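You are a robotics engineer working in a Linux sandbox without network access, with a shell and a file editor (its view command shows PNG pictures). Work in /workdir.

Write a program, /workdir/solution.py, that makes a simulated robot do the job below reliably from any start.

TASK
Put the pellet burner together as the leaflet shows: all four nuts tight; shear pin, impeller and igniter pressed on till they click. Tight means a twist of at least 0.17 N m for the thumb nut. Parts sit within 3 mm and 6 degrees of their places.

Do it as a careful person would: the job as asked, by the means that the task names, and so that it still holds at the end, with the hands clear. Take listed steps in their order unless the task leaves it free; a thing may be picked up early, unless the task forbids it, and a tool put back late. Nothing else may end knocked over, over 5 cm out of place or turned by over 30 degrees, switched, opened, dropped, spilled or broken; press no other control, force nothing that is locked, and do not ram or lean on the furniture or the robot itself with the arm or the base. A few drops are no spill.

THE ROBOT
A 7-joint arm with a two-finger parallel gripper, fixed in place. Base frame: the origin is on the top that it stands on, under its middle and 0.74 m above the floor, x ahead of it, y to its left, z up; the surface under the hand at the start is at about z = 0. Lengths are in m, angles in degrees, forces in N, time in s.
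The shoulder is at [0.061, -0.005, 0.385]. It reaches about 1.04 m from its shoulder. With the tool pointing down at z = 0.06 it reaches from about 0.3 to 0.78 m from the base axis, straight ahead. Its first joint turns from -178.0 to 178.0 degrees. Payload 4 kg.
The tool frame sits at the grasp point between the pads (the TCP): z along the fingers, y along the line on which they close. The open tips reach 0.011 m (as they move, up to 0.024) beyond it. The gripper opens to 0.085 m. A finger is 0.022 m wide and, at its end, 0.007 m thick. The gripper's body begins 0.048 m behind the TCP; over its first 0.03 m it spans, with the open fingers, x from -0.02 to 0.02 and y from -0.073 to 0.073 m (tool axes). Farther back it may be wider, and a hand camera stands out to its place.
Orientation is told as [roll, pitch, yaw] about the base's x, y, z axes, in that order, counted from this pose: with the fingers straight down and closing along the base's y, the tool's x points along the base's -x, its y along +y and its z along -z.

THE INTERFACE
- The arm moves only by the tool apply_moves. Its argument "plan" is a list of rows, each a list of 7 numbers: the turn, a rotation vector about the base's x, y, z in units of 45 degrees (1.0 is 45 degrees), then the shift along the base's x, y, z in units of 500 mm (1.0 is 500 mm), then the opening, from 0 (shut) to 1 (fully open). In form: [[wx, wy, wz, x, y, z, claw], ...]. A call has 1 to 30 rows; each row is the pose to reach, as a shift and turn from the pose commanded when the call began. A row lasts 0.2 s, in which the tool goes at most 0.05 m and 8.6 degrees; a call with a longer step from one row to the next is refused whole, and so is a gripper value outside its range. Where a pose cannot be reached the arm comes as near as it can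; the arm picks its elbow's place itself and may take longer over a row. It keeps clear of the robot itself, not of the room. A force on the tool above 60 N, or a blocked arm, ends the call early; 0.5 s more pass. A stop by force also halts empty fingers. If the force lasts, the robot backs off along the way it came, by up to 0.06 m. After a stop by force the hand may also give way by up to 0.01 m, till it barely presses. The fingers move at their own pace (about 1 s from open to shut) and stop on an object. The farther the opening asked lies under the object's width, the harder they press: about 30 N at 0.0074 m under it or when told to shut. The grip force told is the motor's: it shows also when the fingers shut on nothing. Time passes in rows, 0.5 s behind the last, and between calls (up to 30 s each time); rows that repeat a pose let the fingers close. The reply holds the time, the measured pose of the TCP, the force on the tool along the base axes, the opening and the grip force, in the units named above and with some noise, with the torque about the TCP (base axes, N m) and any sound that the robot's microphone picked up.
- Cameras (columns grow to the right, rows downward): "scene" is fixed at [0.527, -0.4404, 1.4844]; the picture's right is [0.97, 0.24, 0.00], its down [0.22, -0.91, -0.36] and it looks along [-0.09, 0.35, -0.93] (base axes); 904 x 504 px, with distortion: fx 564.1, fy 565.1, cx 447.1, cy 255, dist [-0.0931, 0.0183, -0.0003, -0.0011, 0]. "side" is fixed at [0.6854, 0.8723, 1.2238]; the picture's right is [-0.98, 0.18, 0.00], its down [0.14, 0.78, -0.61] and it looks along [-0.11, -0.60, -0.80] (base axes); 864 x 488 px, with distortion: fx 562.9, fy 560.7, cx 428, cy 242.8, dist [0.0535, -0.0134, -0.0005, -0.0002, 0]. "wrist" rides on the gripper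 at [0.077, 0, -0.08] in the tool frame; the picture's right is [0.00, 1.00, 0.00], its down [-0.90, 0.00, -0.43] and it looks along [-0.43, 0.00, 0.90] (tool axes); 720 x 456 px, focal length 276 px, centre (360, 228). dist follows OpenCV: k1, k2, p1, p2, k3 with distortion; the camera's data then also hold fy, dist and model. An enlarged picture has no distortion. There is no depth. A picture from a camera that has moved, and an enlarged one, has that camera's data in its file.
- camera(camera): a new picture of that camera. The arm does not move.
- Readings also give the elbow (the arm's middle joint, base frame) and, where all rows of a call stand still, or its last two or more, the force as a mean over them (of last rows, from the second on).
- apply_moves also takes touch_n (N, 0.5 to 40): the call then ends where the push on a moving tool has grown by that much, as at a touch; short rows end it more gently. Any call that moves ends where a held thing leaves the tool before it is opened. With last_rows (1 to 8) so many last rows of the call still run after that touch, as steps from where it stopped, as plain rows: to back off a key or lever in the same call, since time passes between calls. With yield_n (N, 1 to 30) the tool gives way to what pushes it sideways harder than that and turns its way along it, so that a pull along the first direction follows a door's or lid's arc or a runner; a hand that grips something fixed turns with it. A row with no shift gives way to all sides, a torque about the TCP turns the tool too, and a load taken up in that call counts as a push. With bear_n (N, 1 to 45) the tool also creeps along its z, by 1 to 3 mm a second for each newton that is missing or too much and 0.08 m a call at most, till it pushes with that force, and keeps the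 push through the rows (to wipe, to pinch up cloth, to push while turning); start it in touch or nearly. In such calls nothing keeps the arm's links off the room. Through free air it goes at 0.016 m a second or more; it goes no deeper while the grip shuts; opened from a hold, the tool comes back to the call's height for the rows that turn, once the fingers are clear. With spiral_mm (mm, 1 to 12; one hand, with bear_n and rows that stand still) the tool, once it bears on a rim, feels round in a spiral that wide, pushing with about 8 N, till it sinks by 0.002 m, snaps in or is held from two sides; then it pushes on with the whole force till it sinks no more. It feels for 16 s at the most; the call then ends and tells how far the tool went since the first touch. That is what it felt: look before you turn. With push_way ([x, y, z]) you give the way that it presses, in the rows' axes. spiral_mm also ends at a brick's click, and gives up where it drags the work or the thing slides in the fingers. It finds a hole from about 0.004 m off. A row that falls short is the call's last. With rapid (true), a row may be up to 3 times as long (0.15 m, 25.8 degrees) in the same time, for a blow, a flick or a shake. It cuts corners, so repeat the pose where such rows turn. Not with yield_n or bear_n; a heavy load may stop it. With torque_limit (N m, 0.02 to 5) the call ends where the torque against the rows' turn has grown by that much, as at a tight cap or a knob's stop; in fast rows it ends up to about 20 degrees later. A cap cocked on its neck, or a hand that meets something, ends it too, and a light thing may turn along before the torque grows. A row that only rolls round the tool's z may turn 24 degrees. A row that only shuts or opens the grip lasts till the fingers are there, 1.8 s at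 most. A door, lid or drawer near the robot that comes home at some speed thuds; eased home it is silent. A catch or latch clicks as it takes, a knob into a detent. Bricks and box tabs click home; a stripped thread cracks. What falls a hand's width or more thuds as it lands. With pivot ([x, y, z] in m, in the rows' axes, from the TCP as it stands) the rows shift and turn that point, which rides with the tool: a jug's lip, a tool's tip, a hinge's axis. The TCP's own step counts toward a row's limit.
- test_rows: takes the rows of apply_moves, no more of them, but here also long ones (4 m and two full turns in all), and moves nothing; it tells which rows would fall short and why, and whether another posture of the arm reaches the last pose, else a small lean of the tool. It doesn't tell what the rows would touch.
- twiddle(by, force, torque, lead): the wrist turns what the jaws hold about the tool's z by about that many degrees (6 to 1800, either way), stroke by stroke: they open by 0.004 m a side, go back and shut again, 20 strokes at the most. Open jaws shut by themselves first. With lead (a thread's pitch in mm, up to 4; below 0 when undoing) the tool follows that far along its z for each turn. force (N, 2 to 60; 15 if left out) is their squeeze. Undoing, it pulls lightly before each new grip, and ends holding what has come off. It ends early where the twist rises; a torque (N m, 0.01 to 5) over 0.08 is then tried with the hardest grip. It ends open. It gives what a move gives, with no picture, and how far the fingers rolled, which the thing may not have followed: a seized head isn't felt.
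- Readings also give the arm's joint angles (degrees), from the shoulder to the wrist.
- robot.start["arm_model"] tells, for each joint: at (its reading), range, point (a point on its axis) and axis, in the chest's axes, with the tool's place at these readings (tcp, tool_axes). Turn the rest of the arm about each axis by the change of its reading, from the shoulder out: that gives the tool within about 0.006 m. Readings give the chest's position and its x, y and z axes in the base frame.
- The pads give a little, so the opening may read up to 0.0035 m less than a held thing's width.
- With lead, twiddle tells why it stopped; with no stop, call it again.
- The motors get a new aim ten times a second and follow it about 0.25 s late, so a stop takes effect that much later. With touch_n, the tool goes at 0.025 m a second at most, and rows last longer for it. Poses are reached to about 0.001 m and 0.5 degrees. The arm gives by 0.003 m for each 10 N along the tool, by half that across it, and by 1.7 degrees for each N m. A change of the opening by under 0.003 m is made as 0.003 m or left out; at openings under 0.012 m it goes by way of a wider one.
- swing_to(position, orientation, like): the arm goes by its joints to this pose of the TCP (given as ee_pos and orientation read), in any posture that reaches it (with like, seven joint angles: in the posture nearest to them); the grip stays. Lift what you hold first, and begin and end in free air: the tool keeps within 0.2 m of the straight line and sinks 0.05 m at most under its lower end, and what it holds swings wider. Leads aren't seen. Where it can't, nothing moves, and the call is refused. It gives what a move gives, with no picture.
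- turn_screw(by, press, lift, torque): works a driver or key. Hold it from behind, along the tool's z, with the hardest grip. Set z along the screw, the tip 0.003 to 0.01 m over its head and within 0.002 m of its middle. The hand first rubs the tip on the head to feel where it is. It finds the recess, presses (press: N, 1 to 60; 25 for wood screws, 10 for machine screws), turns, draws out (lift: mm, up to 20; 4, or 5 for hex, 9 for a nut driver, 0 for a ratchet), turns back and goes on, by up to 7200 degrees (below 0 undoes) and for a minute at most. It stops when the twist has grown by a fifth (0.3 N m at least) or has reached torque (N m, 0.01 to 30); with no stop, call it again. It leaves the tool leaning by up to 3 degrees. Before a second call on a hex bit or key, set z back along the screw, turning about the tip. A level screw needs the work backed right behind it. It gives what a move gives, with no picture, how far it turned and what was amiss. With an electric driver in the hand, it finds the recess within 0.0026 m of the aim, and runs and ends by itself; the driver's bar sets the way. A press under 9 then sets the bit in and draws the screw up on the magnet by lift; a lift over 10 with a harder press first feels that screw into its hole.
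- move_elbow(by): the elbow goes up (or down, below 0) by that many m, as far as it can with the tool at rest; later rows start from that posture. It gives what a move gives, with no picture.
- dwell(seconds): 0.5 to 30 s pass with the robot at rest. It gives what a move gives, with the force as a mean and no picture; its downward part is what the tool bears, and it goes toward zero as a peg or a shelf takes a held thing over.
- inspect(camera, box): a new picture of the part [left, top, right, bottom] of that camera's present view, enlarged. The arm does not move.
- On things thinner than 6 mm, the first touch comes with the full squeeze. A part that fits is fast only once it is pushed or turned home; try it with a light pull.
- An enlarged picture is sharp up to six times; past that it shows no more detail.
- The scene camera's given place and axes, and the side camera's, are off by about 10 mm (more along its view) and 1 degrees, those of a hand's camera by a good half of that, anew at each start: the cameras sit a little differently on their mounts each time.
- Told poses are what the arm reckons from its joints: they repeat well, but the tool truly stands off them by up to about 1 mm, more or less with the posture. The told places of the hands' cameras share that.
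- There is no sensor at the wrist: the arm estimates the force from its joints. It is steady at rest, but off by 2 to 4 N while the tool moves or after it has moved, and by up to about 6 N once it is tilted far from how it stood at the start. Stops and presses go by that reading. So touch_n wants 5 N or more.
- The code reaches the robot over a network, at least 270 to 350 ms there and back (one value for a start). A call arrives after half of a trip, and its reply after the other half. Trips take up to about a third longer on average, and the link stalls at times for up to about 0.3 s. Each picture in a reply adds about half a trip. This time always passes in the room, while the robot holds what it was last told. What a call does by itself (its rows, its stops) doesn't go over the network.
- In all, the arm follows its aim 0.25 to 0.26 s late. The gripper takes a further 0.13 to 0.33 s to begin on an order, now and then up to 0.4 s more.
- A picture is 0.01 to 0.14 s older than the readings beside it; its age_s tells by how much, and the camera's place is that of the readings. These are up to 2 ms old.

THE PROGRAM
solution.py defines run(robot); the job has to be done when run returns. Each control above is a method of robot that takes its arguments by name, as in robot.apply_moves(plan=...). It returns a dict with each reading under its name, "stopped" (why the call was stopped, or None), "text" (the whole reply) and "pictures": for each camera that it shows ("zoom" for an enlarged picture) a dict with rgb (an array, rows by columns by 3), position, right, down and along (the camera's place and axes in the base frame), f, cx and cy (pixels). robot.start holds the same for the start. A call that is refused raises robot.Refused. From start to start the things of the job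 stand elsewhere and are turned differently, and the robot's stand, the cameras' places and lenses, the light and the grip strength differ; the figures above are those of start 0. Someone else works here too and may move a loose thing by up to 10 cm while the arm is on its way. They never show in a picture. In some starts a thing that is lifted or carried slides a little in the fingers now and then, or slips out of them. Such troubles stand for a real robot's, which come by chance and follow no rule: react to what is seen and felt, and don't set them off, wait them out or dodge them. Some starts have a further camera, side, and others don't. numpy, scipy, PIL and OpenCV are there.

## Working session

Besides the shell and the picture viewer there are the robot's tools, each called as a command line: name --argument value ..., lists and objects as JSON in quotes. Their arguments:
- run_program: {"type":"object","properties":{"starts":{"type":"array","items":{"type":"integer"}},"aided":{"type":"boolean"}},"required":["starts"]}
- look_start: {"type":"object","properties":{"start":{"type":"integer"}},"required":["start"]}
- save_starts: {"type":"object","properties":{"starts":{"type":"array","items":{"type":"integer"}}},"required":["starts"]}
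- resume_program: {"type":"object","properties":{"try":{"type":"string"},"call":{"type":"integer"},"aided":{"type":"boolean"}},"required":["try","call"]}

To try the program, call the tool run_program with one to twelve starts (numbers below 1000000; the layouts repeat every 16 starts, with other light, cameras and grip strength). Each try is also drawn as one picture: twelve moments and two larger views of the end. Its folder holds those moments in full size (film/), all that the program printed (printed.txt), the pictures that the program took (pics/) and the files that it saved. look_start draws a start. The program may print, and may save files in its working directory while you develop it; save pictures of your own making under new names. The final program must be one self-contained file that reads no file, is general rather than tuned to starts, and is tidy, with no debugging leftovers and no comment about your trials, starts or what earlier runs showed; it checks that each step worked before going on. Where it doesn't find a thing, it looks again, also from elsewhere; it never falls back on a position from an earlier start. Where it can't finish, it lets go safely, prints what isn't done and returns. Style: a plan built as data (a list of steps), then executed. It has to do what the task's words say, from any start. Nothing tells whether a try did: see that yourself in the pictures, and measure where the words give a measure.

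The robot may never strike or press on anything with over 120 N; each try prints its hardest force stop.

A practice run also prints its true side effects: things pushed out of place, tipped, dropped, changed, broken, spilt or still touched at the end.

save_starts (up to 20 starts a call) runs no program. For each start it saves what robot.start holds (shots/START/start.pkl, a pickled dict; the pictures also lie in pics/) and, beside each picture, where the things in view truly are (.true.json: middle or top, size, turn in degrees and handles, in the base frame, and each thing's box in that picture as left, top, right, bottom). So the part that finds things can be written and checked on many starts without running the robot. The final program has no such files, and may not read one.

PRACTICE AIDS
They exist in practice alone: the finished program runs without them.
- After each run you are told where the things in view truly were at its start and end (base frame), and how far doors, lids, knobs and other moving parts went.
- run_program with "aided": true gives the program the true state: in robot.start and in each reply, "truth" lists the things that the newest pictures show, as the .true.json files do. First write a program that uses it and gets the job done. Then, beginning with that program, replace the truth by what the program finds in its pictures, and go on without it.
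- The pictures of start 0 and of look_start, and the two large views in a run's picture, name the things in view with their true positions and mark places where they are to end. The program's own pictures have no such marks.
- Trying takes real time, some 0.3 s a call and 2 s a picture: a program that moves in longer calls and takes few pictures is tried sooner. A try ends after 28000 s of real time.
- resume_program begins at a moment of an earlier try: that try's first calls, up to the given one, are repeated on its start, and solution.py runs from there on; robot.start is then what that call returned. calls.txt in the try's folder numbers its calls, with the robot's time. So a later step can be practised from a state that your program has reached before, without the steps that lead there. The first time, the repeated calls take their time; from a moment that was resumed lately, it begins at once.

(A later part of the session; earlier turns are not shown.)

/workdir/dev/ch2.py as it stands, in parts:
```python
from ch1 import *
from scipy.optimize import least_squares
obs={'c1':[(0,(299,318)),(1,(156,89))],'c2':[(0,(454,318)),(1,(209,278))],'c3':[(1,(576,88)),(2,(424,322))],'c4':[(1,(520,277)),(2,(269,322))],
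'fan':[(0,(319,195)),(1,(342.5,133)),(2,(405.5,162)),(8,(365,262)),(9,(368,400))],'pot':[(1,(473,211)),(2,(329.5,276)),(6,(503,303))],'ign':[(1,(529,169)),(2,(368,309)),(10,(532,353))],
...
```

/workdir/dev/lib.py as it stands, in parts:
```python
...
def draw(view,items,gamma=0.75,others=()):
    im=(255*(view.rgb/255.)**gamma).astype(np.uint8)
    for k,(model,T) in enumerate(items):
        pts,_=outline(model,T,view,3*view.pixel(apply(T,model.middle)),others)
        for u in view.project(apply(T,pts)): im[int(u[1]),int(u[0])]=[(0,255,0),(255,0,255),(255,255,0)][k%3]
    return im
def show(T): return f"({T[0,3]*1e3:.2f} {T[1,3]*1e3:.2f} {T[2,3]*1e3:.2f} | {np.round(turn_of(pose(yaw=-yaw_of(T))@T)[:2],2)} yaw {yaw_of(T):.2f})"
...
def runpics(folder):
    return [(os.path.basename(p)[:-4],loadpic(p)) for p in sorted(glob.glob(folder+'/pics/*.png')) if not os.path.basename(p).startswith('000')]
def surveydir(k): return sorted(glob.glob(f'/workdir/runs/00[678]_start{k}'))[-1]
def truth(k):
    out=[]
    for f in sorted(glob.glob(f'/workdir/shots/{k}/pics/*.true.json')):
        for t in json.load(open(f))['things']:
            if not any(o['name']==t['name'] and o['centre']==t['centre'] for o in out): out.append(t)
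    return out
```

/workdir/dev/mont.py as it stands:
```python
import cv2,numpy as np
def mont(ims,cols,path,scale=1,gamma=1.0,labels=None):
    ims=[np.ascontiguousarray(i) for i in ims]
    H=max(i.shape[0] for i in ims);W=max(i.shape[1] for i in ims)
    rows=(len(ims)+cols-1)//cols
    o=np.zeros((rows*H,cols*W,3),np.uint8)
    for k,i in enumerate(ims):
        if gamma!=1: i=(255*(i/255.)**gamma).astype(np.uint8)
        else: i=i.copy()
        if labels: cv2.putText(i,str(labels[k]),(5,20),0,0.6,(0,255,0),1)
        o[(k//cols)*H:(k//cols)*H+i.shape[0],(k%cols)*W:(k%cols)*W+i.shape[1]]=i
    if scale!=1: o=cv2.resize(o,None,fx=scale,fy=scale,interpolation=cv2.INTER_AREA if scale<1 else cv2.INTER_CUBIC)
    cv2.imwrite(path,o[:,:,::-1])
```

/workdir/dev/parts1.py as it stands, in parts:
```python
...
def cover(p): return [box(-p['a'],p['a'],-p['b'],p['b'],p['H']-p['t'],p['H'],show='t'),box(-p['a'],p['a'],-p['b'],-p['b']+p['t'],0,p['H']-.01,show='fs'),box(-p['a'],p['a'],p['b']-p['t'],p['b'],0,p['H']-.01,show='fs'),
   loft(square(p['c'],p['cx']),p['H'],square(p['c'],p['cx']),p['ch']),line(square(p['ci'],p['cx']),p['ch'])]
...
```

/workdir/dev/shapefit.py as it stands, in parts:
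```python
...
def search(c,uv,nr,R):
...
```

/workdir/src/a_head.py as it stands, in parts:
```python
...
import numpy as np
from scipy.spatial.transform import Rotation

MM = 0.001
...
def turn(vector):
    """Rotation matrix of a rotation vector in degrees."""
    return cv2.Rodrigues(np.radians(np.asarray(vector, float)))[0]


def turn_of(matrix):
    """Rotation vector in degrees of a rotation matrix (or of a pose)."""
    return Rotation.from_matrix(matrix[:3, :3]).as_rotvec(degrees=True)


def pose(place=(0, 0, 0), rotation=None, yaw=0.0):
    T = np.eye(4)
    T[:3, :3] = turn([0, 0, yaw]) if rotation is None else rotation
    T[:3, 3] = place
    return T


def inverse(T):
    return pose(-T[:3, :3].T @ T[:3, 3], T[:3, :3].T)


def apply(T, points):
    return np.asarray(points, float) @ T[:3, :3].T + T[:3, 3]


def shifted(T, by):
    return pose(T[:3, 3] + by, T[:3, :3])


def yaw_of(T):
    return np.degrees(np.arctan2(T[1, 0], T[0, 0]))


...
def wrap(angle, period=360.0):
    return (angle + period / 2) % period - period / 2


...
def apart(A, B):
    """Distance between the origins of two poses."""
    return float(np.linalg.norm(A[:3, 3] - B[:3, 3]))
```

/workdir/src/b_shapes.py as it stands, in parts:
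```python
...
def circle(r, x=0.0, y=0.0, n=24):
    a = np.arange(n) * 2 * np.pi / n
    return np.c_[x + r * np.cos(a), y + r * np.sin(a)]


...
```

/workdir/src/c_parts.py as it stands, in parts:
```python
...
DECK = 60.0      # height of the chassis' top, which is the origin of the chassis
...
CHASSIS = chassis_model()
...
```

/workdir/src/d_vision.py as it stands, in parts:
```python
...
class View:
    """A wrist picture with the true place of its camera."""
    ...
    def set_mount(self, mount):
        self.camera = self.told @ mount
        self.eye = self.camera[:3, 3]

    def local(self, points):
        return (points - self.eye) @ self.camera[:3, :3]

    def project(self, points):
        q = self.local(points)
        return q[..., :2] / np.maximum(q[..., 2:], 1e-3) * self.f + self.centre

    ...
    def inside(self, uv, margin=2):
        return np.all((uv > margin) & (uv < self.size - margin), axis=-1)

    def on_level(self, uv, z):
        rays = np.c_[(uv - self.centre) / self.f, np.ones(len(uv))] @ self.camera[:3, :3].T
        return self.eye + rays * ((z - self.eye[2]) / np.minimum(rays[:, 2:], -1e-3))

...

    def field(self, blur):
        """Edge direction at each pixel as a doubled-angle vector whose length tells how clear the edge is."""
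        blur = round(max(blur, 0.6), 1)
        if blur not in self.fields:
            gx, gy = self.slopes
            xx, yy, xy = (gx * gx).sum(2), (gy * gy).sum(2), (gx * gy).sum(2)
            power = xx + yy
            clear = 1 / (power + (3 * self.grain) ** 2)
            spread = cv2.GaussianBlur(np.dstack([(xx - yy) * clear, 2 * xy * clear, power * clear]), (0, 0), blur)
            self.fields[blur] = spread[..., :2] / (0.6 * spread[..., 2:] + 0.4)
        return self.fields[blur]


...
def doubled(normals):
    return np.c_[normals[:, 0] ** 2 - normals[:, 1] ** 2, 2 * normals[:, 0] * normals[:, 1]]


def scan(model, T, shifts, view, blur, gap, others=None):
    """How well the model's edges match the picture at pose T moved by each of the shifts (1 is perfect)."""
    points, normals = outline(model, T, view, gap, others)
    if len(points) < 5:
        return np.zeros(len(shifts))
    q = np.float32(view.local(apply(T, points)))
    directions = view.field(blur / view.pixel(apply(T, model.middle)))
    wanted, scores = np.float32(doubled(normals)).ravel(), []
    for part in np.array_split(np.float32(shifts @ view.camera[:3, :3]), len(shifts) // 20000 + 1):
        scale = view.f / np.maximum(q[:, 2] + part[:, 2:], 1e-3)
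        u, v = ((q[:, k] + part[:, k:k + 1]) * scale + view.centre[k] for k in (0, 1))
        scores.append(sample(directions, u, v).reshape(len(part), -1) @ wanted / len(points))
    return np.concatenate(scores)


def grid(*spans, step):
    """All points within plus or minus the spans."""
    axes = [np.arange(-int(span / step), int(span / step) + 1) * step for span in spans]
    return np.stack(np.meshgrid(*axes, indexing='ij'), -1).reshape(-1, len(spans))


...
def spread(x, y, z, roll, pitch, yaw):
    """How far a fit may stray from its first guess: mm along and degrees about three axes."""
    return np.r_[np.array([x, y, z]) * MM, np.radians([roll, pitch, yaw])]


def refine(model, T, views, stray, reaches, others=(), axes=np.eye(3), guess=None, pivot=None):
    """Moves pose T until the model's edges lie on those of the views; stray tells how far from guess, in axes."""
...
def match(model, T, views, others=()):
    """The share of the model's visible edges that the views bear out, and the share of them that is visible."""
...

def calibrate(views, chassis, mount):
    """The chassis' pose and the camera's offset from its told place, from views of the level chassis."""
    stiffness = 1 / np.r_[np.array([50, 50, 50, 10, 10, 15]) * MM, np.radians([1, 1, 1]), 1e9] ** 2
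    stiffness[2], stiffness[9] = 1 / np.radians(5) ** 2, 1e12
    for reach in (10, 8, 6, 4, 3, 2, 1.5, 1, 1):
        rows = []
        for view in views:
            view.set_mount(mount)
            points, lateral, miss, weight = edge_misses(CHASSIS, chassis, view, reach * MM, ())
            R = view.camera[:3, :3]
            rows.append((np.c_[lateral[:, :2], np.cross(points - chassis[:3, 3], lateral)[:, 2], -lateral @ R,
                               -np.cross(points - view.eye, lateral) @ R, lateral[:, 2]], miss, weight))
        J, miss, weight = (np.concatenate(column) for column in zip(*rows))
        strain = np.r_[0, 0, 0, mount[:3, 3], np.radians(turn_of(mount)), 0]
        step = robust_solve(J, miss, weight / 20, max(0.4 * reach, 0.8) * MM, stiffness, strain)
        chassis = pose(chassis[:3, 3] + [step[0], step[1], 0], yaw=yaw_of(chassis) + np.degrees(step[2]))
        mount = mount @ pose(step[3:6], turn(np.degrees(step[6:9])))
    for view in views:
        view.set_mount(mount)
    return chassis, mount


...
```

View /workdir/pics/m.png

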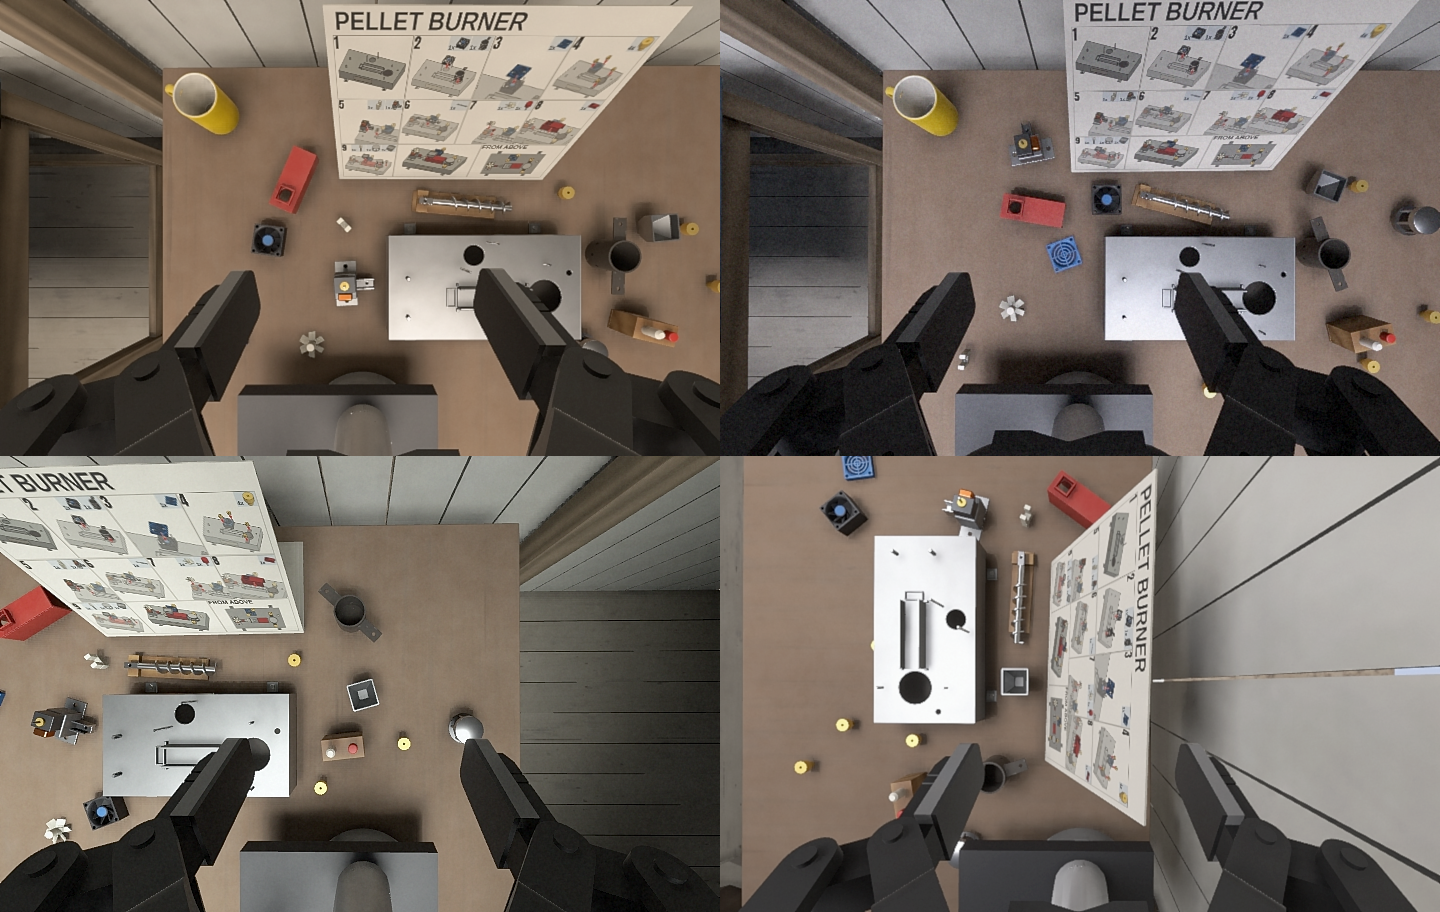

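```bash
cd /workdir/dev; cat > cal.py <<'EOF'
from lib import *
res={}
for k in range(15):
    P=[p for n,p in runpics(surveydir(k)) if 'wrist' in n]
    V=[View(p,np.eye(4),0.085) for p in P]
    txt=open(surveydir(k)+'/printed.txt').read()
    m=re.search(r'CHASSIS \[(.*?)\] (\S+)',txt); C=pose([float(x) for x in m.group(1).split()],yaw=float(m.group(2)))
    t=time.time()
    C1,M1=calibrate(V[-3:]+V[:1],C,np.eye(4))
    t=time.time()-t
    sc=[round(match(CHASSIS,C1,[v])[0],2) for v in V]
    C2,M2=calibrate(V[-3:],C,np.eye(4))
    C3,M3=calibrate(V,C,np.eye(4))
    print(k,show(C1),M1[:3,3]*1e3,turn_of(M1),np.array(sc),round(t,1))
    print('   3:',(C2[:2,3]-C1[:2,3])*1e3,M2[:3,3]*1e3,turn_of(M2),' all:',(C3[:2,3]-C1[:2,3])*1e3,M3[:3,3]*1e3,turn_of(M3))
    res[k]=(C3,M3)
pickle.dump(res,open('cal.pkl','wb'))
EOF
python cal.py
```

```text
0 (436.30 16.46 60.00 | [0. 0.] yaw -135.10) [-2.126 -5.381  4.341] [-0.118  0.122  0.402] [0.74 0.47 0.27 0.46 0.76 0.72 0.81] 0.2
   3: [-0.034 -0.022] [-2.473 -5.121  4.379] [-0.058  0.241  0.116]  all: [0.022 0.011] [-2.119 -5.203  4.415] [-0.077  0.127  0.367]
1 (299.15 -79.46 60.00 | [0. 0.] yaw -89.87) [-1.521 -0.267 15.346] [ 0.437 -0.001  0.041] [0.67 0.39 0.26 0.34 0.84 0.72 0.72] 0.2
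   3: [-0.028 -0.075] [-1.629  0.045 15.377] [ 0.512  0.029 -0.01 ]  all: [-0.018  0.06 ] [-1.425 -0.47  15.3  ] [ 0.386 -0.032  0.097]
2 (336.09 11.28 60.00 | [0. 0.] yaw -44.98) [-2.681 -0.174 11.053] [-0.168 -0.312 -0.574] [0.71 0.33 0.52 0.49 0.78 0.68 0.62] 0.2
   3: [ 0.036 -0.031] [-2.269  0.25  11.088] [-0.07  -0.486 -0.124]  all: [0.03  0.023] [-2.685 -0.138 11.067] [-0.157 -0.329 -0.499]
3 (297.43 -180.30 60.00 | [0. 0.] yaw -90.23) [ 3.029 -5.787 -3.381] [-0.321  0.115  0.527] [0.65 0.47 0.14 0.41 0.79 0.69 0.67] 0.1
   3: [ 0.031 -0.004] [ 2.415 -5.741 -3.389] [-0.305  0.303  0.112]  all: [ 0.032 -0.005] [ 3.489 -6.286 -3.441] [-0.416  0.064  0.287]
4 (296.59 -79.94 60.00 | [0. 0.] yaw -90.15) [ 1.322 -1.462 -1.292] [-0.092  0.127 -0.027] [0.71 0.55 0.39 0.56 0.83 0.74 0.73] 0.1
   3: [-0.006 -0.01 ] [ 1.309 -1.444 -1.305] [-0.086  0.131 -0.039]  all: [-0.013 -0.033] [ 1.314 -1.294 -1.282] [-0.052  0.137 -0.075]
5 (298.26 -79.55 60.00 | [0. 0.] yaw -89.85) [0.692 4.354 9.785] [ 0.322  0.229 -0.293] [0.75 0.37 0.6  0.39 0.85 0.78 0.76] 0.1
   3: [-0.033 -0.026] [1.122 4.565 9.789] [ 0.368  0.092 -0.045]  all: [-0.056  0.073] [0.362 4.642 9.775] [ 0.382  0.266 -0.113]
6 (296.16 320.21 60.00 | [0. 0.] yaw -89.98) [2.641 1.54  2.117] [-0.21  -0.783  0.012] [0.8  0.41 0.39 0.16 0.79 0.76 0.85] 0.1
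   3: [-0.024 -0.005] [2.269 1.318 2.082] [-0.258 -0.648 -0.328]  all: [-0.023 -0.112] [2.384 1.631 1.986] [-0.193 -0.726  0.026]
7 (304.75 -72.48 60.00 | [0. 0.] yaw -89.26) [-0.844  3.216  6.463] [ 0.344  0.616 -0.605] [0.55 0.15 0.23 0.03 0.5  0.59 0.1 ] 0.1
   3: [-0.067 -0.254] [0.117 3.709 6.47 ] [0.465 0.276 0.148]  all: [0.61  0.998] [-1.64   2.886  6.369] [ 0.354  0.581 -0.563]
8 (247.66 -130.29 60.00 | [0. 0.] yaw -90.07) [2.626 1.228 5.379] [-0.545 -0.121 -0.085] [0.78 0.35 0.67 0.31 0.84 0.74 0.77] 0.1
   3: [0.021 0.024] [2.586 1.016 5.368] [-0.589 -0.098 -0.161]  all: [ 0.01 -0.03] [2.585 1.222 5.364] [-0.543 -0.099 -0.156]
9 (296.24 -80.78 60.00 | [0. 0.] yaw -89.98) [-2.015  1.842 -4.332] [ 0.793 -0.311  0.564] [0.74 0.2  0.28 0.23 0.81 0.69 0.72] 0.1
   3: [-0.054  0.053] [-2.689  1.688 -4.383] [ 0.754 -0.091  0.072]  all: [-0.016 -0.004] [-1.474  1.665 -4.459] [ 0.754 -0.424  0.6  ]
10 (520.21 301.66 60.00 | [0. 0.] yaw 179.97) [ 0.501 -1.382 -6.527] [ 0.215 -0.166 -0.109] [0.71 0.27 0.31 0.17 0.73 0.8  0.83] 0.1
   3: [ 0.005 -0.015] [ 0.293 -1.096 -6.493] [ 0.271 -0.108 -0.183]  all: [-0.028 -0.02 ] [ 0.517 -1.352 -6.524] [ 0.22  -0.169 -0.121]
11 (479.91 -57.47 60.00 | [0. 0.] yaw -44.82) [-4.352 -2.22   0.155] [-0.151  0.175  0.04 ] [0.79 0.44 0.28 0.56 0.86 0.75 0.77] 0.1
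   3: [0.006 0.002] [-4.265 -2.254  0.16 ] [-0.157  0.148  0.096]  all: [0.    0.015] [-4.429 -2.114  0.182] [-0.127  0.161  0.217]
12 (365.32 -55.31 60.00 | [0. 0.] yaw -134.98) [-2.508  5.117  0.212] [ 0.487  0.485 -0.203] [0.69 0.25 0.52 0.46 0.74 0.68 0.78] 0.1
   3: [-0.017  0.004] [-2.116  4.931  0.148] [0.447 0.347 0.104]  all: [ 0.004 -0.   ] [-2.609  5.023  0.188] [ 0.467  0.527 -0.311]
13 (408.43 11.63 60.00 | [0. 0.] yaw -45.06) [ 2.028  1.247 -1.688] [-0.236 -0.063  0.481] [0.75 0.22 0.57 0.65 0.81 0.71 0.71] 0.1
   3: [ 0.022 -0.031] [ 1.261  1.213 -1.719] [-0.24   0.176  0.011]  all: [ 0.    -0.036] [ 2.041  1.277 -1.696] [-0.229 -0.052  0.401]
14 (298.41 -229.82 60.00 | [0. 0.] yaw -90.08) [ 2.034  5.062 -1.868] [ 0.117 -0.011 -0.055] [0.78 0.34 0.25 0.51 0.82 0.68 0.67] 0.1
   3: [-0.01  -0.007] [ 2.152  5.163 -1.856] [ 0.137 -0.053  0.031]  all: [-0.006 -0.018] [ 2.085  5.086 -1.868] [ 0.122 -0.016 -0.084]
```

```bash
cd /workdir; python - <<'EOF'
import re
s=open('src/d_vision.py').read()
a=s.index('def calibrate(')
s=s[:a]+'''def fit_chassis(view, guess, reach):
    """The chassis' pose in one view whose camera may be off, within about reach of the guess."""
    shifts = grid(reach, reach, reach, step=reach / 7)
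    best = shifts[scan(CHASSIS, guess, shifts, view, reach / 10, 8 * MM, ()).argmax()]
    return refine(CHASSIS, shifted(guess, best), [view], spread(10, 10, 10, 1.5, 1.5, 2), (6, 5, 4, 3, 2, 1.5, 1, 1))


def find_chassis(view):
    """The likeliest pose of the chassis in a view from high above, and how well it matches."""
    below = view.on_level(view.centre[None], DECK * MM)[0]
    shifts = grid(0.6, 0.6, 0, step=0.01)
    shifts = shifts[view.inside(view.project(below + shifts), 20)]
    trials = []
    for yaw in range(0, 360, 3):
        scores = scan(CHASSIS, pose(below, yaw=yaw), shifts, view, 5 * MM, 22 * MM)
        trials.append((scores.max(), pose(below + shifts[scores.argmax()], yaw=yaw)))
    trials.sort(key=lambda trial: -trial[0])
    places = [shifted(T, [0, 0, 0]) @ pose(yaw=half) for _, T in trials[:12] for half in (0, 180)]
    fits = [refine(CHASSIS, T, [view], spread(20, 20, 15, 0.7, 0.7, 5), (14, 10, 7, 5, 3, 3)) for T in places]
    return max(((T, np.prod(np.power(match(CHASSIS, T, [view]), [1, 0.3]))) for T in fits), key=lambda fit: fit[1])


def calibrate(views, fits):
    """The level chassis' pose and the camera's offset from its told place that explain the chassis' fits best."""
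    marks = grid(0.16, 0.08, 0, step=0.04)
    shown = [view.inside(view.project(apply(T, marks))) for view, T in zip(views, fits)]
    seen = [view.local(apply(T, marks[keep])) for view, T, keep in zip(views, fits, shown)]

    def unpack(x):
        return pose([x[0], x[1], DECK * MM], yaw=x[2]), pose(x[3:6], turn(x[6:9]))

    def misses(x):
        chassis, mount = unpack(x)
        rows = [x[3:6] / 0.02, x[6:9] / 2]
        for view, keep, q in zip(views, shown, seen):
            p = apply(inverse(view.told @ mount) @ chassis, marks[keep])
            rows.append(((p[:, :2] / p[:, 2:] - q[:, :2] / q[:, 2:]) / 0.004).ravel())
        return np.concatenate(rows)

    return unpack(least_squares(misses, np.r_[fits[0][:2, 3], yaw_of(fits[0]), np.zeros(6)], x_scale='jac').x)
'''
s=s.replace("places = [shifted(T, [0, 0, 0]) @ pose(yaw=half)","places = [T @ pose(yaw=half)")
s=s.replace("""            self.fields[blur] = spread[..., :2] / (0.6 * spread[..., 2:] + 0.4)
""","""            self.fields[blur] = spread[..., :2] / (0.6 * spread[..., 2:] + 0.4) * ~self.covered([self.fingers])[..., None]
""")
s=s.replace("""    def field(self, blur):""","""    def covered(self, things, margin=2):
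        \"\"\"A mask of the pixels that the (model, pose) pairs cover.\"\"\"
        mask = np.zeros(self.rgb.shape[:2], np.uint8)
        for model, T in things:
            for solid in model.solids:
                corners = apply(T, solid.corners)
                if self.local(corners)[:, 2].max() > 0.02:
                    uv = np.clip(self.project(corners), -20000, 20000)
                    cv2.fillConvexPoly(mask, cv2.convexHull(np.int32(uv)), 1)
        return cv2.dilate(mask, np.ones((2 * margin + 1,) * 2, np.uint8)) > 0

    def field(self, blur):""")
open('src/d_vision.py','w').write(s)
s=open('src/a_head.py').read()
s=s.replace("from scipy.spatial.transform","from scipy.optimize import least_squares\nfrom scipy.spatial.transform")
open('src/a_head.py','w').write(s)
EOF
cd dev; cat > cal.py <<'EOF'
from lib import *
res={}
for k in range(16):
    P=[p for n,p in runpics(surveydir(k)) if 'wrist' in n]
    V=[View(p,np.eye(4),0.085) for p in P]
    t=time.time()
    F=[find_chassis(v) for v in V[:4]]
    C=max(F,key=lambda f:f[1])[0]
    print(k,[(round(f[1],2),round(apart(f[0],C)*1e3),round(wrap(yaw_of(f[0])-yaw_of(C)))) for f in F],round(time.time()-t,1))
    if k==15: res[k]=(pose([*C[:2,3],0.06],yaw=yaw_of(C)),np.eye(4)); continue
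    C=pose([*C[:2,3],0.06],yaw=yaw_of(C))
    fits=[fit_chassis(v,C,0.028) for v in V]
    sc=np.array([match(CHASSIS,T,[v])[0] for v,T in zip(V,fits)])
    use=[i for i in range(len(V)) if sc[i]>0.55]
    C1,M1=calibrate([V[i] for i in use],[fits[i] for i in use])
    for v in V: v.set_mount(M1)
    off=[(refine(CHASSIS,C1,[v],spread(10,10,0.01,.01,.01,2),(6,5,4,3,2,2))[:2,3]-C1[:2,3])*1e3 for v in V]
    print('  ',show(C1),M1[:3,3]*1e3,turn_of(M1).round(2),sc.round(2),np.linalg.norm(off,axis=1).round(1))
    res[k]=(C1,M1)
pickle.dump(res,open('cal.pkl','wb'))
EOF
python cal.py 2>&1 | sed 's/np.float64//g'
```

```text
0 [((0.76), 3, 0), ((0.73), 2, 0), ((0.55), 10, 0), ((0.78), 0, 0)] 11.6
   (436.27 16.39 60.00 | [0. 0.] yaw -135.12) [-2.311 -5.497  4.449] [-0.1   0.17  0.44] [0.76 0.8  0.75 0.78 0.76 0.73 0.83] [0.6 0.6 0.4 0.5 0.1 0.2 0.2]
1 [((0.71), 5, 0), ((0.61), 1, 0), ((0.34), 111, 179), ((0.72), 0, 0)] 10.8
   (299.12 -79.64 60.00 | [0. 0.] yaw -89.94) [-1.662 -1.12  14.985] [0.29 0.03 0.15] [0.73 0.75 0.86 0.79 0.84 0.72 0.71] [0.5 0.3 0.6 0.5 0.3 0.4 0.5]
2 [((0.74), 0, 0), ((0.32), 119, 3), ((0.66), 4, 0), ((0.68), 5, 0)] 10.6
   (336.28 11.29 60.00 | [0. 0.] yaw -45.08) [-2.932 -0.427 10.885] [-0.18 -0.28 -0.47] [0.74 0.85 0.71 0.73 0.79 0.7  0.67] [0.5 0.6 0.4 1.  0.4 0.1 0.3]
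3 [((0.63), 3, 0), ((0.68), 0, 0), ((0.27), 841, -178), ((0.68), 2, 0)] 10.1
   (297.52 -180.31 60.00 | [0. 0.] yaw -90.04) [ 3.359 -6.399 -3.503] [-0.45  0.08  0.32] [0.69 0.74 0.47 0.76 0.79 0.71 0.67] [0.6 0.2 0.9 0.3 0.1 0.2 0. ]
4 [((0.72), 3, 0), ((0.65), 1, 0), ((0.53), 10, 2), ((0.73), 0, 0)] 9.9
   (296.53 -79.99 60.00 | [0. 0.] yaw -90.10) [ 1.019 -1.445 -1.245] [-0.1   0.19 -0.06] [0.75 0.79 0.74 0.8  0.85 0.74 0.73] [0.3 0.3 1.6 0.4 0.2 0.1 0.1]
5 [((0.75), 0, 0), ((0.63), 5, 0), ((0.32), 837, -178), ((0.73), 4, 0)] 10.4
   (298.16 -79.60 60.00 | [0. 0.] yaw -90.05) [-0.162  4.384  9.71 ] [ 0.32  0.36 -0.03] [0.78 0.79 0.89 0.79 0.86 0.77 0.76] [0.3 0.3 0.5 0.6 0.3 0.2 0. ]
6 [((0.74), 8, 0), ((0.75), 2, 0), ((0.86), 0, 0), ((0.33), 937, 65)] 9.9
   (296.16 320.09 60.00 | [0. 0.] yaw -90.02) [2.551 1.682 1.986] [-0.18 -0.75  0.05] [0.79 0.78 0.86 0.95 0.8  0.76 0.86] [0.4 0.1 0.2 1.1 0.1 0.1 0.3]
7 [((0.65), 0, 0), ((0.56), 16, 0), ((0.29), 106, -180), ((0.49), 19, 0)] 9.8
   (297.64 -81.01 60.00 | [0. 0.] yaw -89.91) [9.783 6.042 7.972] [0.04 0.35 0.02] [0.67 0.65 0.58 0.6  0.72 0.59 0.59] [1.8 0.8 2.8 1.9 0.3 0.3 0.2]
8 [((0.72), 8, 0), ((0.78), 0, 0), ((0.69), 11, 0), ((0.72), 2, 0)] 9.9
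   (247.65 -130.37 60.00 | [0. 0.] yaw -89.96) [2.79  1.389 5.361] [-0.51 -0.13 -0.17] [0.78 0.83 0.83 0.81 0.84 0.74 0.78] [0.6 0.  0.8 0.2 0.1 0.1 0.3]
9 [((0.72), 0, 0), ((0.57), 14, 0), ((0.36), 829, 0), ((0.7), 13, 0)] 10.5
   (296.08 -80.93 60.00 | [0. 0.] yaw -90.05) [-2.056  1.067 -4.792] [ 0.65 -0.3   0.62] [0.74 0.66 0.88 0.76 0.83 0.7  0.72] [0.4 0.6 1.  0.8 0.1 0.5 0.3]
10 [((0.74), 5, 0), ((0.73), 1, 0), ((0.69), 3, 0), ((0.74), 0, 0)] 10.3
   (519.96 301.68 60.00 | [0. 0.] yaw 180.00) [ 0.497 -1.615 -6.602] [ 0.2  -0.18 -0.12] [0.73 0.73 0.71 0.74 0.74 0.79 0.84] [0.4 0.2 0.7 0.2 0.4 0.2 0.2]
11 [((0.8), 2, 0), ((0.79), 2, 0), ((0.38), 837, 180), ((0.85), 0, 0)] 10.6
   (480.06 -57.54 60.00 | [0. 0.] yaw -44.81) [-3.122 -1.333  0.769] [ 0.08 -0.03 -0.01] [0.8  0.85 0.95 0.84 0.87 0.76 0.78] [1.5 0.4 2.4 1.4 0.3 0.5 0.2]
12 [((0.71), 4, 0), ((0.38), 110, 178), ((0.64), 3, 0), ((0.72), 0, 0)] 10.6
   (365.36 -55.24 60.00 | [0. 0.] yaw -135.02) [-4.3    5.903  0.624] [ 0.66  0.79 -0.08] [0.72 0.78 0.7  0.76 0.73 0.69 0.77] [1.2 1.9 0.7 0.8 0.4 0.3 0.4]
13 [((0.77), 0, 0), ((0.31), 263, 0), ((0.67), 6, 0), ((0.73), 3, 0)] 10.0
   (408.50 11.56 60.00 | [0. 0.] yaw -45.03) [ 2.182  0.936 -1.813] [-0.26 -0.07  0.42] [0.76 0.74 0.77 0.75 0.82 0.71 0.72] [0.1 0.5 0.1 0.1 0.3 0.2 0.2]
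14 [((0.66), 7, 0), ((0.72), 0, 0), ((0.26), 874, -176), ((0.66), 3, 0)] 10.4
   (298.41 -229.86 60.00 | [0. 0.] yaw -90.05) [ 2.304  4.729 -1.974] [ 0.06 -0.05 -0.11] [0.73 0.78 0.6  0.68 0.82 0.68 0.65] [0.1 0.2 1.3 0.8 0.1 0.1 0.1]
15 [((0.33), 30, 156), ((0.3), 91, -42), ((0.33), 64, 142), ((0.44), 0, 0)] 9.4
```

```bash
cd /workdir/dev; cat > t.py <<'EOF'
from lib import *
P=[p for n,p in runpics(surveydir(15)) if 'wrist' in n]
view=View(P[0],np.eye(4),0.085)
g=view.on_level(np.array([[485.,288]]),0.06)[0]; print(g)
T=refine(CHASSIS,pose(g,yaw=-90),[view],spread(20,20,25,1.5,1.5,5),(14,10,7,5,3,3)); print(show(T),match(CHASSIS,T,[view]))
below = view.on_level(view.centre[None], DECK * MM)[0]
shifts = grid(0.6, 0.6, 0, step=0.01)
shifts = shifts[view.inside(view.project(below + shifts), 20)]
trials=[]
for yaw in range(0, 360, 3):
    scores = scan(CHASSIS, pose(below, yaw=yaw), shifts, view, 5 * MM, 22 * MM)
    trials.append((scores.max(), pose(below + shifts[scores.argmax()], yaw=yaw)))
trials.sort(key=lambda trial: -trial[0])
for s,T2 in trials[:14]: print(round(s,2),show(T2))
print(scan(CHASSIS,T,np.zeros((1,3)),view,5*MM,22*MM))
im=draw(view,[(CHASSIS,T),(CHASSIS,trials[0][1])]); im[view.covered([view.fingers])]//=2
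mont([im],1,'../pics/m.png',scale=1.6)
EOF
python t.py
```

```text
[ 0.303 -0.239  0.06 ]
(305.87 -235.29 69.70 | [0.18 0.11] yaw -89.54) (np.float64(0.5904282063416456), np.float64(0.7682333873581848))
0.35 (685.50 539.39 60.00 | [0. 0.] yaw 72.00)
0.34 (685.50 529.39 60.00 | [0. 0.] yaw 75.00)
0.33 (675.50 549.39 60.00 | [0. 0.] yaw 69.00)
0.33 (685.50 529.39 60.00 | [0. 0.] yaw 78.00)
0.33 (695.50 499.39 60.00 | [0. 0.] yaw -117.00)
0.33 (775.50 509.39 60.00 | [0. 0.] yaw -123.00)
0.32 (715.50 529.39 60.00 | [0. 0.] yaw -111.00)
0.32 (765.50 499.39 60.00 | [0. 0.] yaw -120.00)
0.32 (685.50 529.39 60.00 | [0. 0.] yaw -105.00)
0.32 (685.50 529.39 60.00 | [0. 0.] yaw -102.00)
0.32 (695.50 539.39 60.00 | [0. 0.] yaw 66.00)
0.32 (715.50 529.39 60.00 | [0. 0.] yaw -114.00)
0.32 (705.50 539.39 60.00 | [0. 0.] yaw 63.00)
0.32 (715.50 529.39 60.00 | [0. 0.] yaw -108.00)
[0.337]
```

View /workdir/pics/m.png

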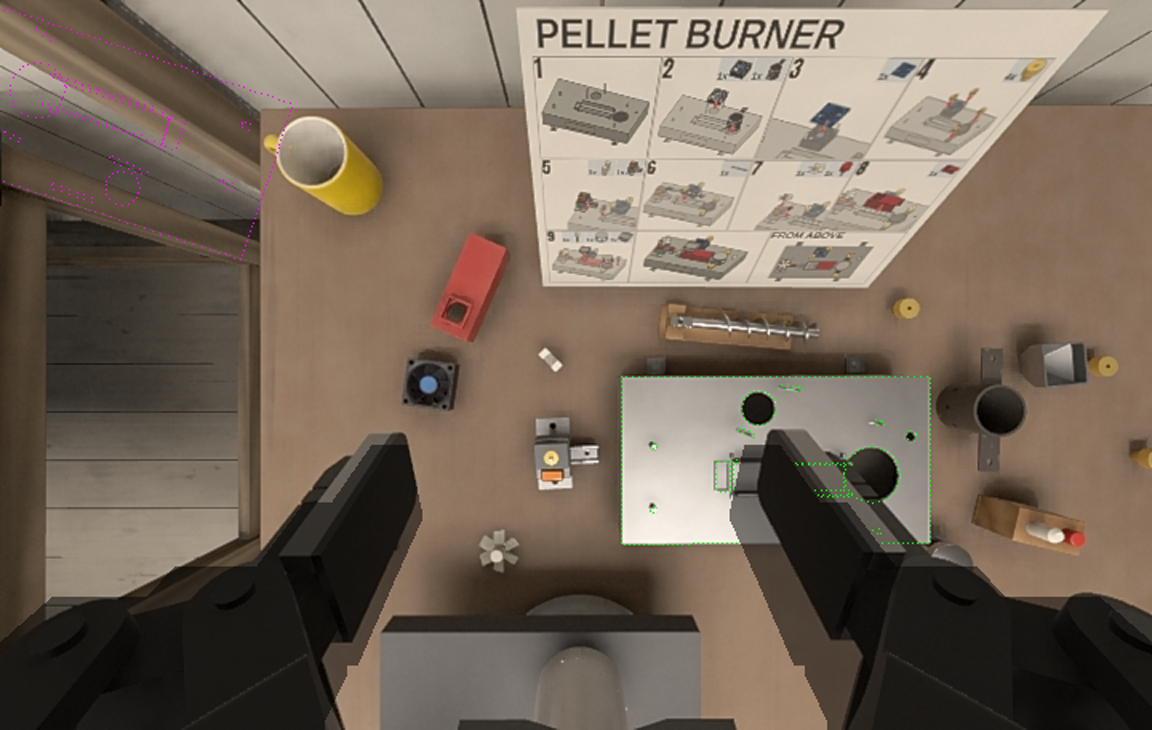

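```bash
cd /workdir; python - <<'EOF'
s=open('src/d_vision.py').read()
s=s.replace("""    wanted, scores = np.float32(doubled(normals)).ravel(), []
""","""    wanted, scores = np.float32(doubled(normals) - doubled(normals).mean(0)).ravel(), []
""")
s=s.replace("np.r_[fits[0][:2, 3], yaw_of(fits[0]), np.zeros(6)], x_scale='jac').x)","np.r_[fits[0][:2, 3], yaw_of(fits[0]), np.zeros(6)], x_scale='jac',\n                                loss='soft_l1', f_scale=0.5).x)")
open('src/d_vision.py','w').write(s)
EOF
cd dev; sed -i 's/if sc\[i\]>0.55\]/if sc[i]>0.5 and match(CHASSIS,fits[i],[V[i]])[1]>0.6]/' cal.py; python cal.py 2>&1 | sed 's/np.float64//g' | tail -12
cat > ortho.py <<'EOF'
from lib import *
cal=pickle.load(open('cal.pkl','rb'))
ims=[]
for k in map(int,sys.argv[1:]):
    C,M=cal[k]
    V=[View(p,M,0.085) for n,p in runpics(surveydir(k)) if 'wrist' in n][:4]
    xs=np.arange(-0.9,0.9,0.0025); ys=np.arange(0.6,-0.55,-0.0025)
    X,Y=np.meshgrid(xs,ys); Pw=apply(C,np.c_[X.ravel(),Y.ravel(),np.full(X.size,-0.06)])
    out=np.zeros((X.size,3),np.uint8); best=np.full(X.size,1e9)
    for v in V:
        uv=v.project(Pw); ins=v.inside(uv); cov=v.covered([v.fingers],8)
        ii=np.clip(uv,0,[719,455]).astype(int)
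        d=np.linalg.norm(Pw[:,:2]-v.eye[:2],axis=1)+10*cov[ii[:,1],ii[:,0]]; d[~ins]=2e9
        t=d<best; out[t]=v.rgb[ii[t,1],ii[t,0]]; best[t]=d[t]
    im=out.reshape(*X.shape,3).copy()
    for x in np.arange(-0.8,0.81,0.2):
        for y in np.arange(-0.4,0.5,0.2): cv2.drawMarker(im,(int((x+0.9)/0.0025),int((0.6-y)/0.0025)),(0,255,0),cv2.MARKER_CROSS,7)
    b=apply(inverse(C),[0,0,0]); cv2.circle(im,(int((b[0]+0.9)/0.0025),int((0.6-b[1])/0.0025)),4,(255,0,255),-1)
    ims.append(im)
mont(ims,2,'../pics/m.png',gamma=0.8,labels=sys.argv[1:])
EOF
python ortho.py 0 2 6 10 11 14
```

```text
   (296.28 -81.00 60.00 | [0. 0.] yaw -90.07) [-1.389  1.512 -4.53 ] [ 0.76 -0.43  0.62] [0.74 0.66 0.89 0.76 0.83 0.7  0.72] [0.8 0.3 1.7 0.3 0.2 0.3 0.2]
10 [((0.74), 5, 0), ((0.73), 1, 0), ((0.69), 3, 0), ((0.74), 0, 0)] 9.7
   (519.96 301.67 60.00 | [0. 0.] yaw 180.00) [ 0.5   -1.622 -6.603] [ 0.2  -0.18 -0.12] [0.73 0.72 0.71 0.74 0.74 0.79 0.84] [0.3 0.2 0.7 0.2 0.4 0.2 0.2]
11 [((0.8), 2, 0), ((0.79), 2, 0), ((0.41), 856, 180), ((0.85), 0, 0)] 10.1
   (479.91 -57.43 60.00 | [0. 0.] yaw -44.98) [-4.497 -2.17   0.259] [-0.11  0.18  0.22] [0.8  0.85 0.97 0.84 0.87 0.76 0.78] [0.1 0.6 1.6 0.2 0.2 0.1 0.2]
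12 [((0.71), 4, 0), ((0.6), 13, 0), ((0.64), 3, 0), ((0.72), 0, 0)] 10.6
   (365.34 -55.21 60.00 | [0. 0.] yaw -134.90) [-3.008  5.217  0.158] [ 0.51  0.56 -0.27] [0.72 0.78 0.7  0.76 0.73 0.69 0.77] [0.5 0.4 0.4 0.2 0.3 0.1 0.2]
13 [((0.77), 0, 0), ((0.61), 5, 0), ((0.67), 6, 0), ((0.73), 3, 0)] 10.3
   (408.55 11.63 60.00 | [0. 0.] yaw -45.09) [ 2.051  0.703 -1.739] [-0.31 -0.06  0.49] [0.76 0.74 0.77 0.75 0.82 0.71 0.72] [0.2 1.2 0.4 0.2 0.3 0.2 0.2]
14 [((0.67), 7, 0), ((0.72), 0, 0), ((0.33), 867, -1), ((0.66), 3, 0)] 10.5
   (298.47 -229.88 60.00 | [0. 0.] yaw -90.10) [ 2.413  4.836 -1.886] [ 0.09 -0.08 -0.06] [0.73 0.78 0.62 0.68 0.82 0.68 0.65] [0.4 0.2 2.1 0.5 0.2 0.1 0.1]
15 [((0.54), 0, 0), ((0.31), 842, 179), ((0.34), 744, -180), ((0.44), 854, 178)] 11.3
```

View /workdir/pics/m.png

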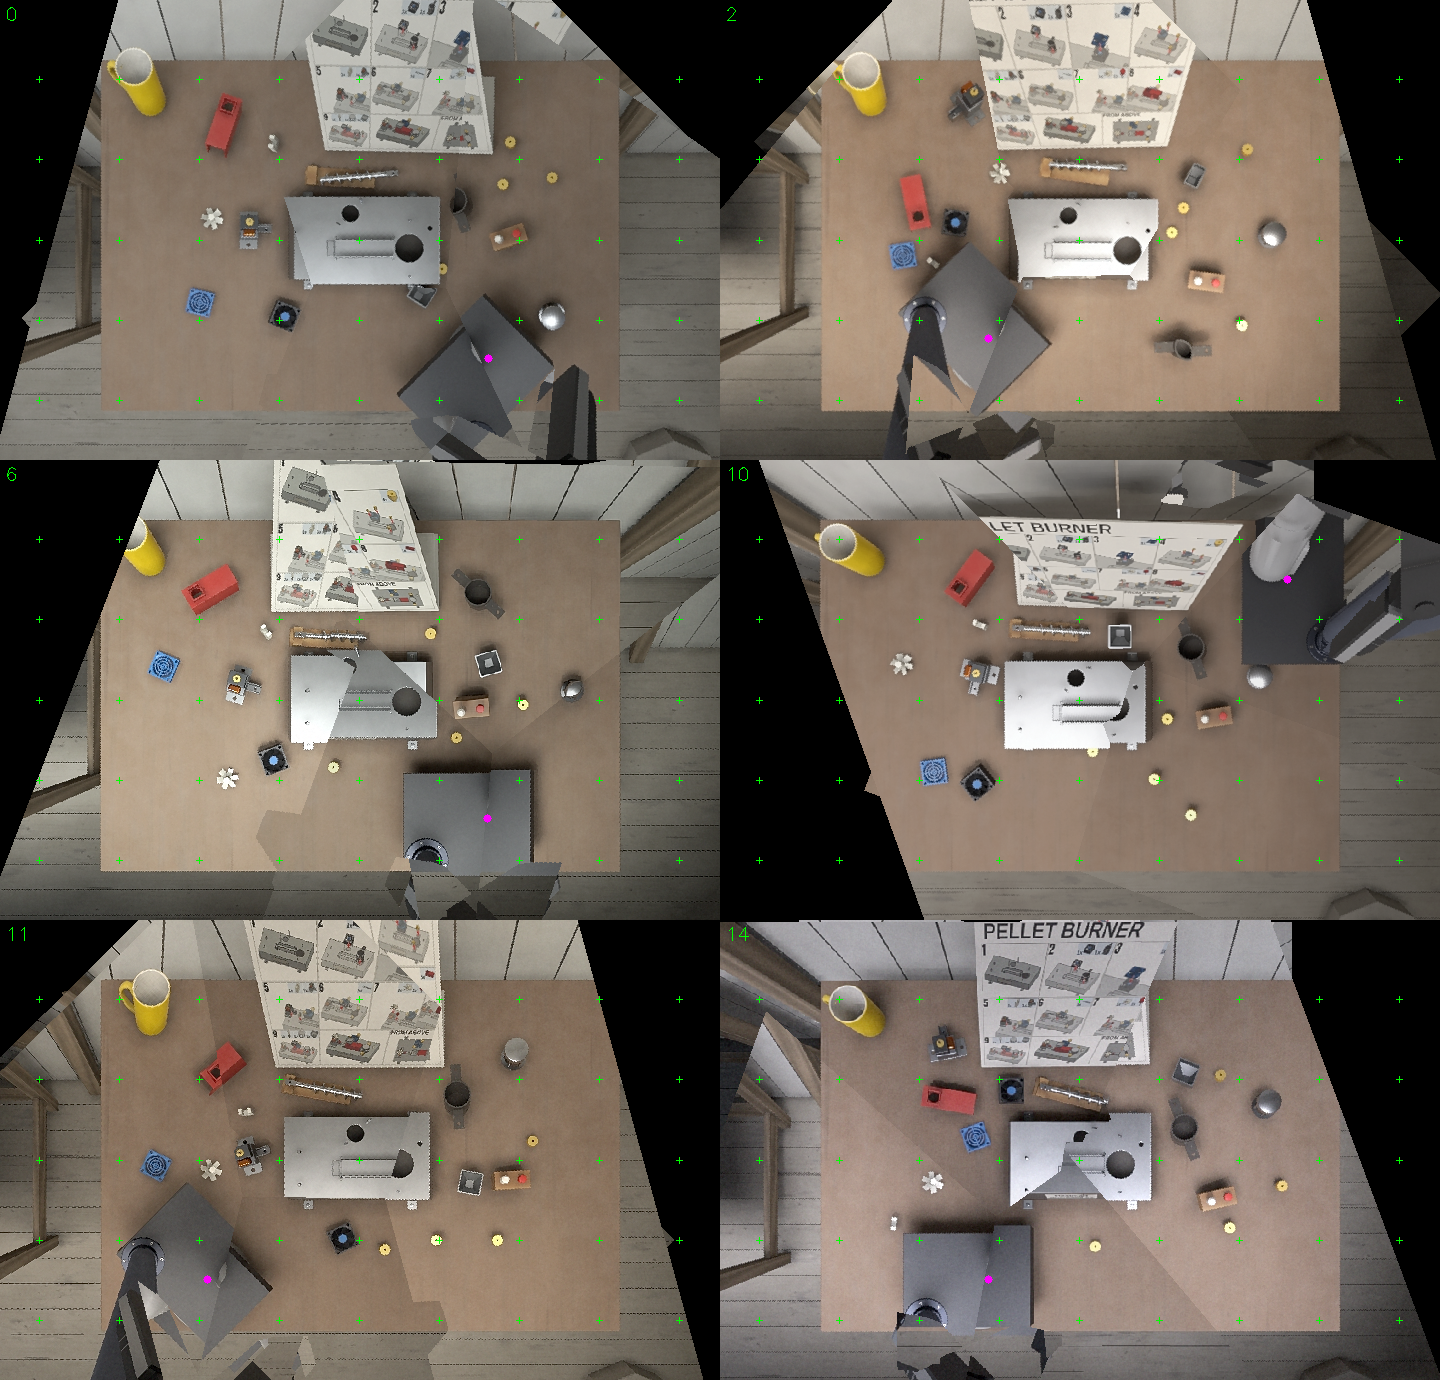

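```bash
cd /workdir/dev; python -c "
from lib import *
cal=pickle.load(open('cal.pkl','rb'))
seen=set()
import matplotlib
" 2>&1 | tail -1; python -c "
from lib import *
cal=pickle.load(open('cal.pkl','rb'))
seen={}
for k in range(16):
    for t in truth(k):
        seen.setdefault(t['name'],[]).append(np.r_[apply(inverse(cal[k][0]),t['centre'])[:2],wrap(t['yaw']-yaw_of(cal[k][0])),t['size']])
for n,v in seen.items():
    v=np.array(v); print(n,len(v),v.min(0)[:3],v.max(0)[:3],v[0,3:])
P=runpics(surveydir(10)); Q=runpics(surveydir(6)); R=runpics(surveydir(14)); S=runpics(surveydir(0))
mont([P[5][1]['rgb'],Q[10][1]['rgb'],R[1][1]['rgb'],S[10][1]['rgb']],2,'../pics/m.png',gamma=0.8)
"
```

```text
ModuleNotFoundError: No module named 'matplotlib'
fire pot 16 [   0.166   -0.263 -177.022] [ 0.404  0.256 92.073] [0.062 0.148 0.059]
flame spreader 16 [   0.213   -0.181 -179.971] [  0.528   0.328 170.965] [0.062 0.062 0.046]
combustion fan 16 [  -0.467   -0.197 -124.943] [  0.019   0.172 140.092] [0.06  0.06  0.025]
fan guard 16 [  -0.512   -0.226 -172.   ] [ -0.262   0.123 173.514] [0.06  0.06  0.008]
auger motor 16 [  -0.465   -0.013 -150.928] [ -0.251   0.323 143.904] [0.078 0.092 0.074]
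nylon bearing 15 [  -0.516   -0.158 -136.486] [ -0.21    0.236 171.039] [0.012 0.03  0.028]
auger 16 [  -0.283    0.114 -174.971] [  0.35    0.183 178.04 ] [0.187 0.028 0.028]
auger cover 16 [  -0.475    0.042 -149.943] [ -0.226   0.295 178.931] [0.124 0.049 0.047]
pellet funnel 16 [   0.099   -0.139 -125.069] [  0.444   0.272 158.104] [0.052 0.052 0.046]
thumb nut 64 [  -0.061   -0.276 -177.035] [  0.546   0.281 178.092] [0.025 0.025 0.023]
igniter rod 16 [  0.255  -0.113 -30.961] [ 0.408  0.085 32.931] [0.017 0.017 0.076]
cooling impeller 16 [  -0.5     -0.192 -165.96 ] [ -0.195   0.212 110.904] [0.052 0.051 0.022]
shear pin 16 [  0.294  -0.116 -30.961] [ 0.446  0.107 32.931] [0.018 0.018 0.031]
pin stand 1 [ 0.359 -0.086  3.04 ] [ 0.359 -0.086  3.04 ] [0.08  0.04  0.056]
```

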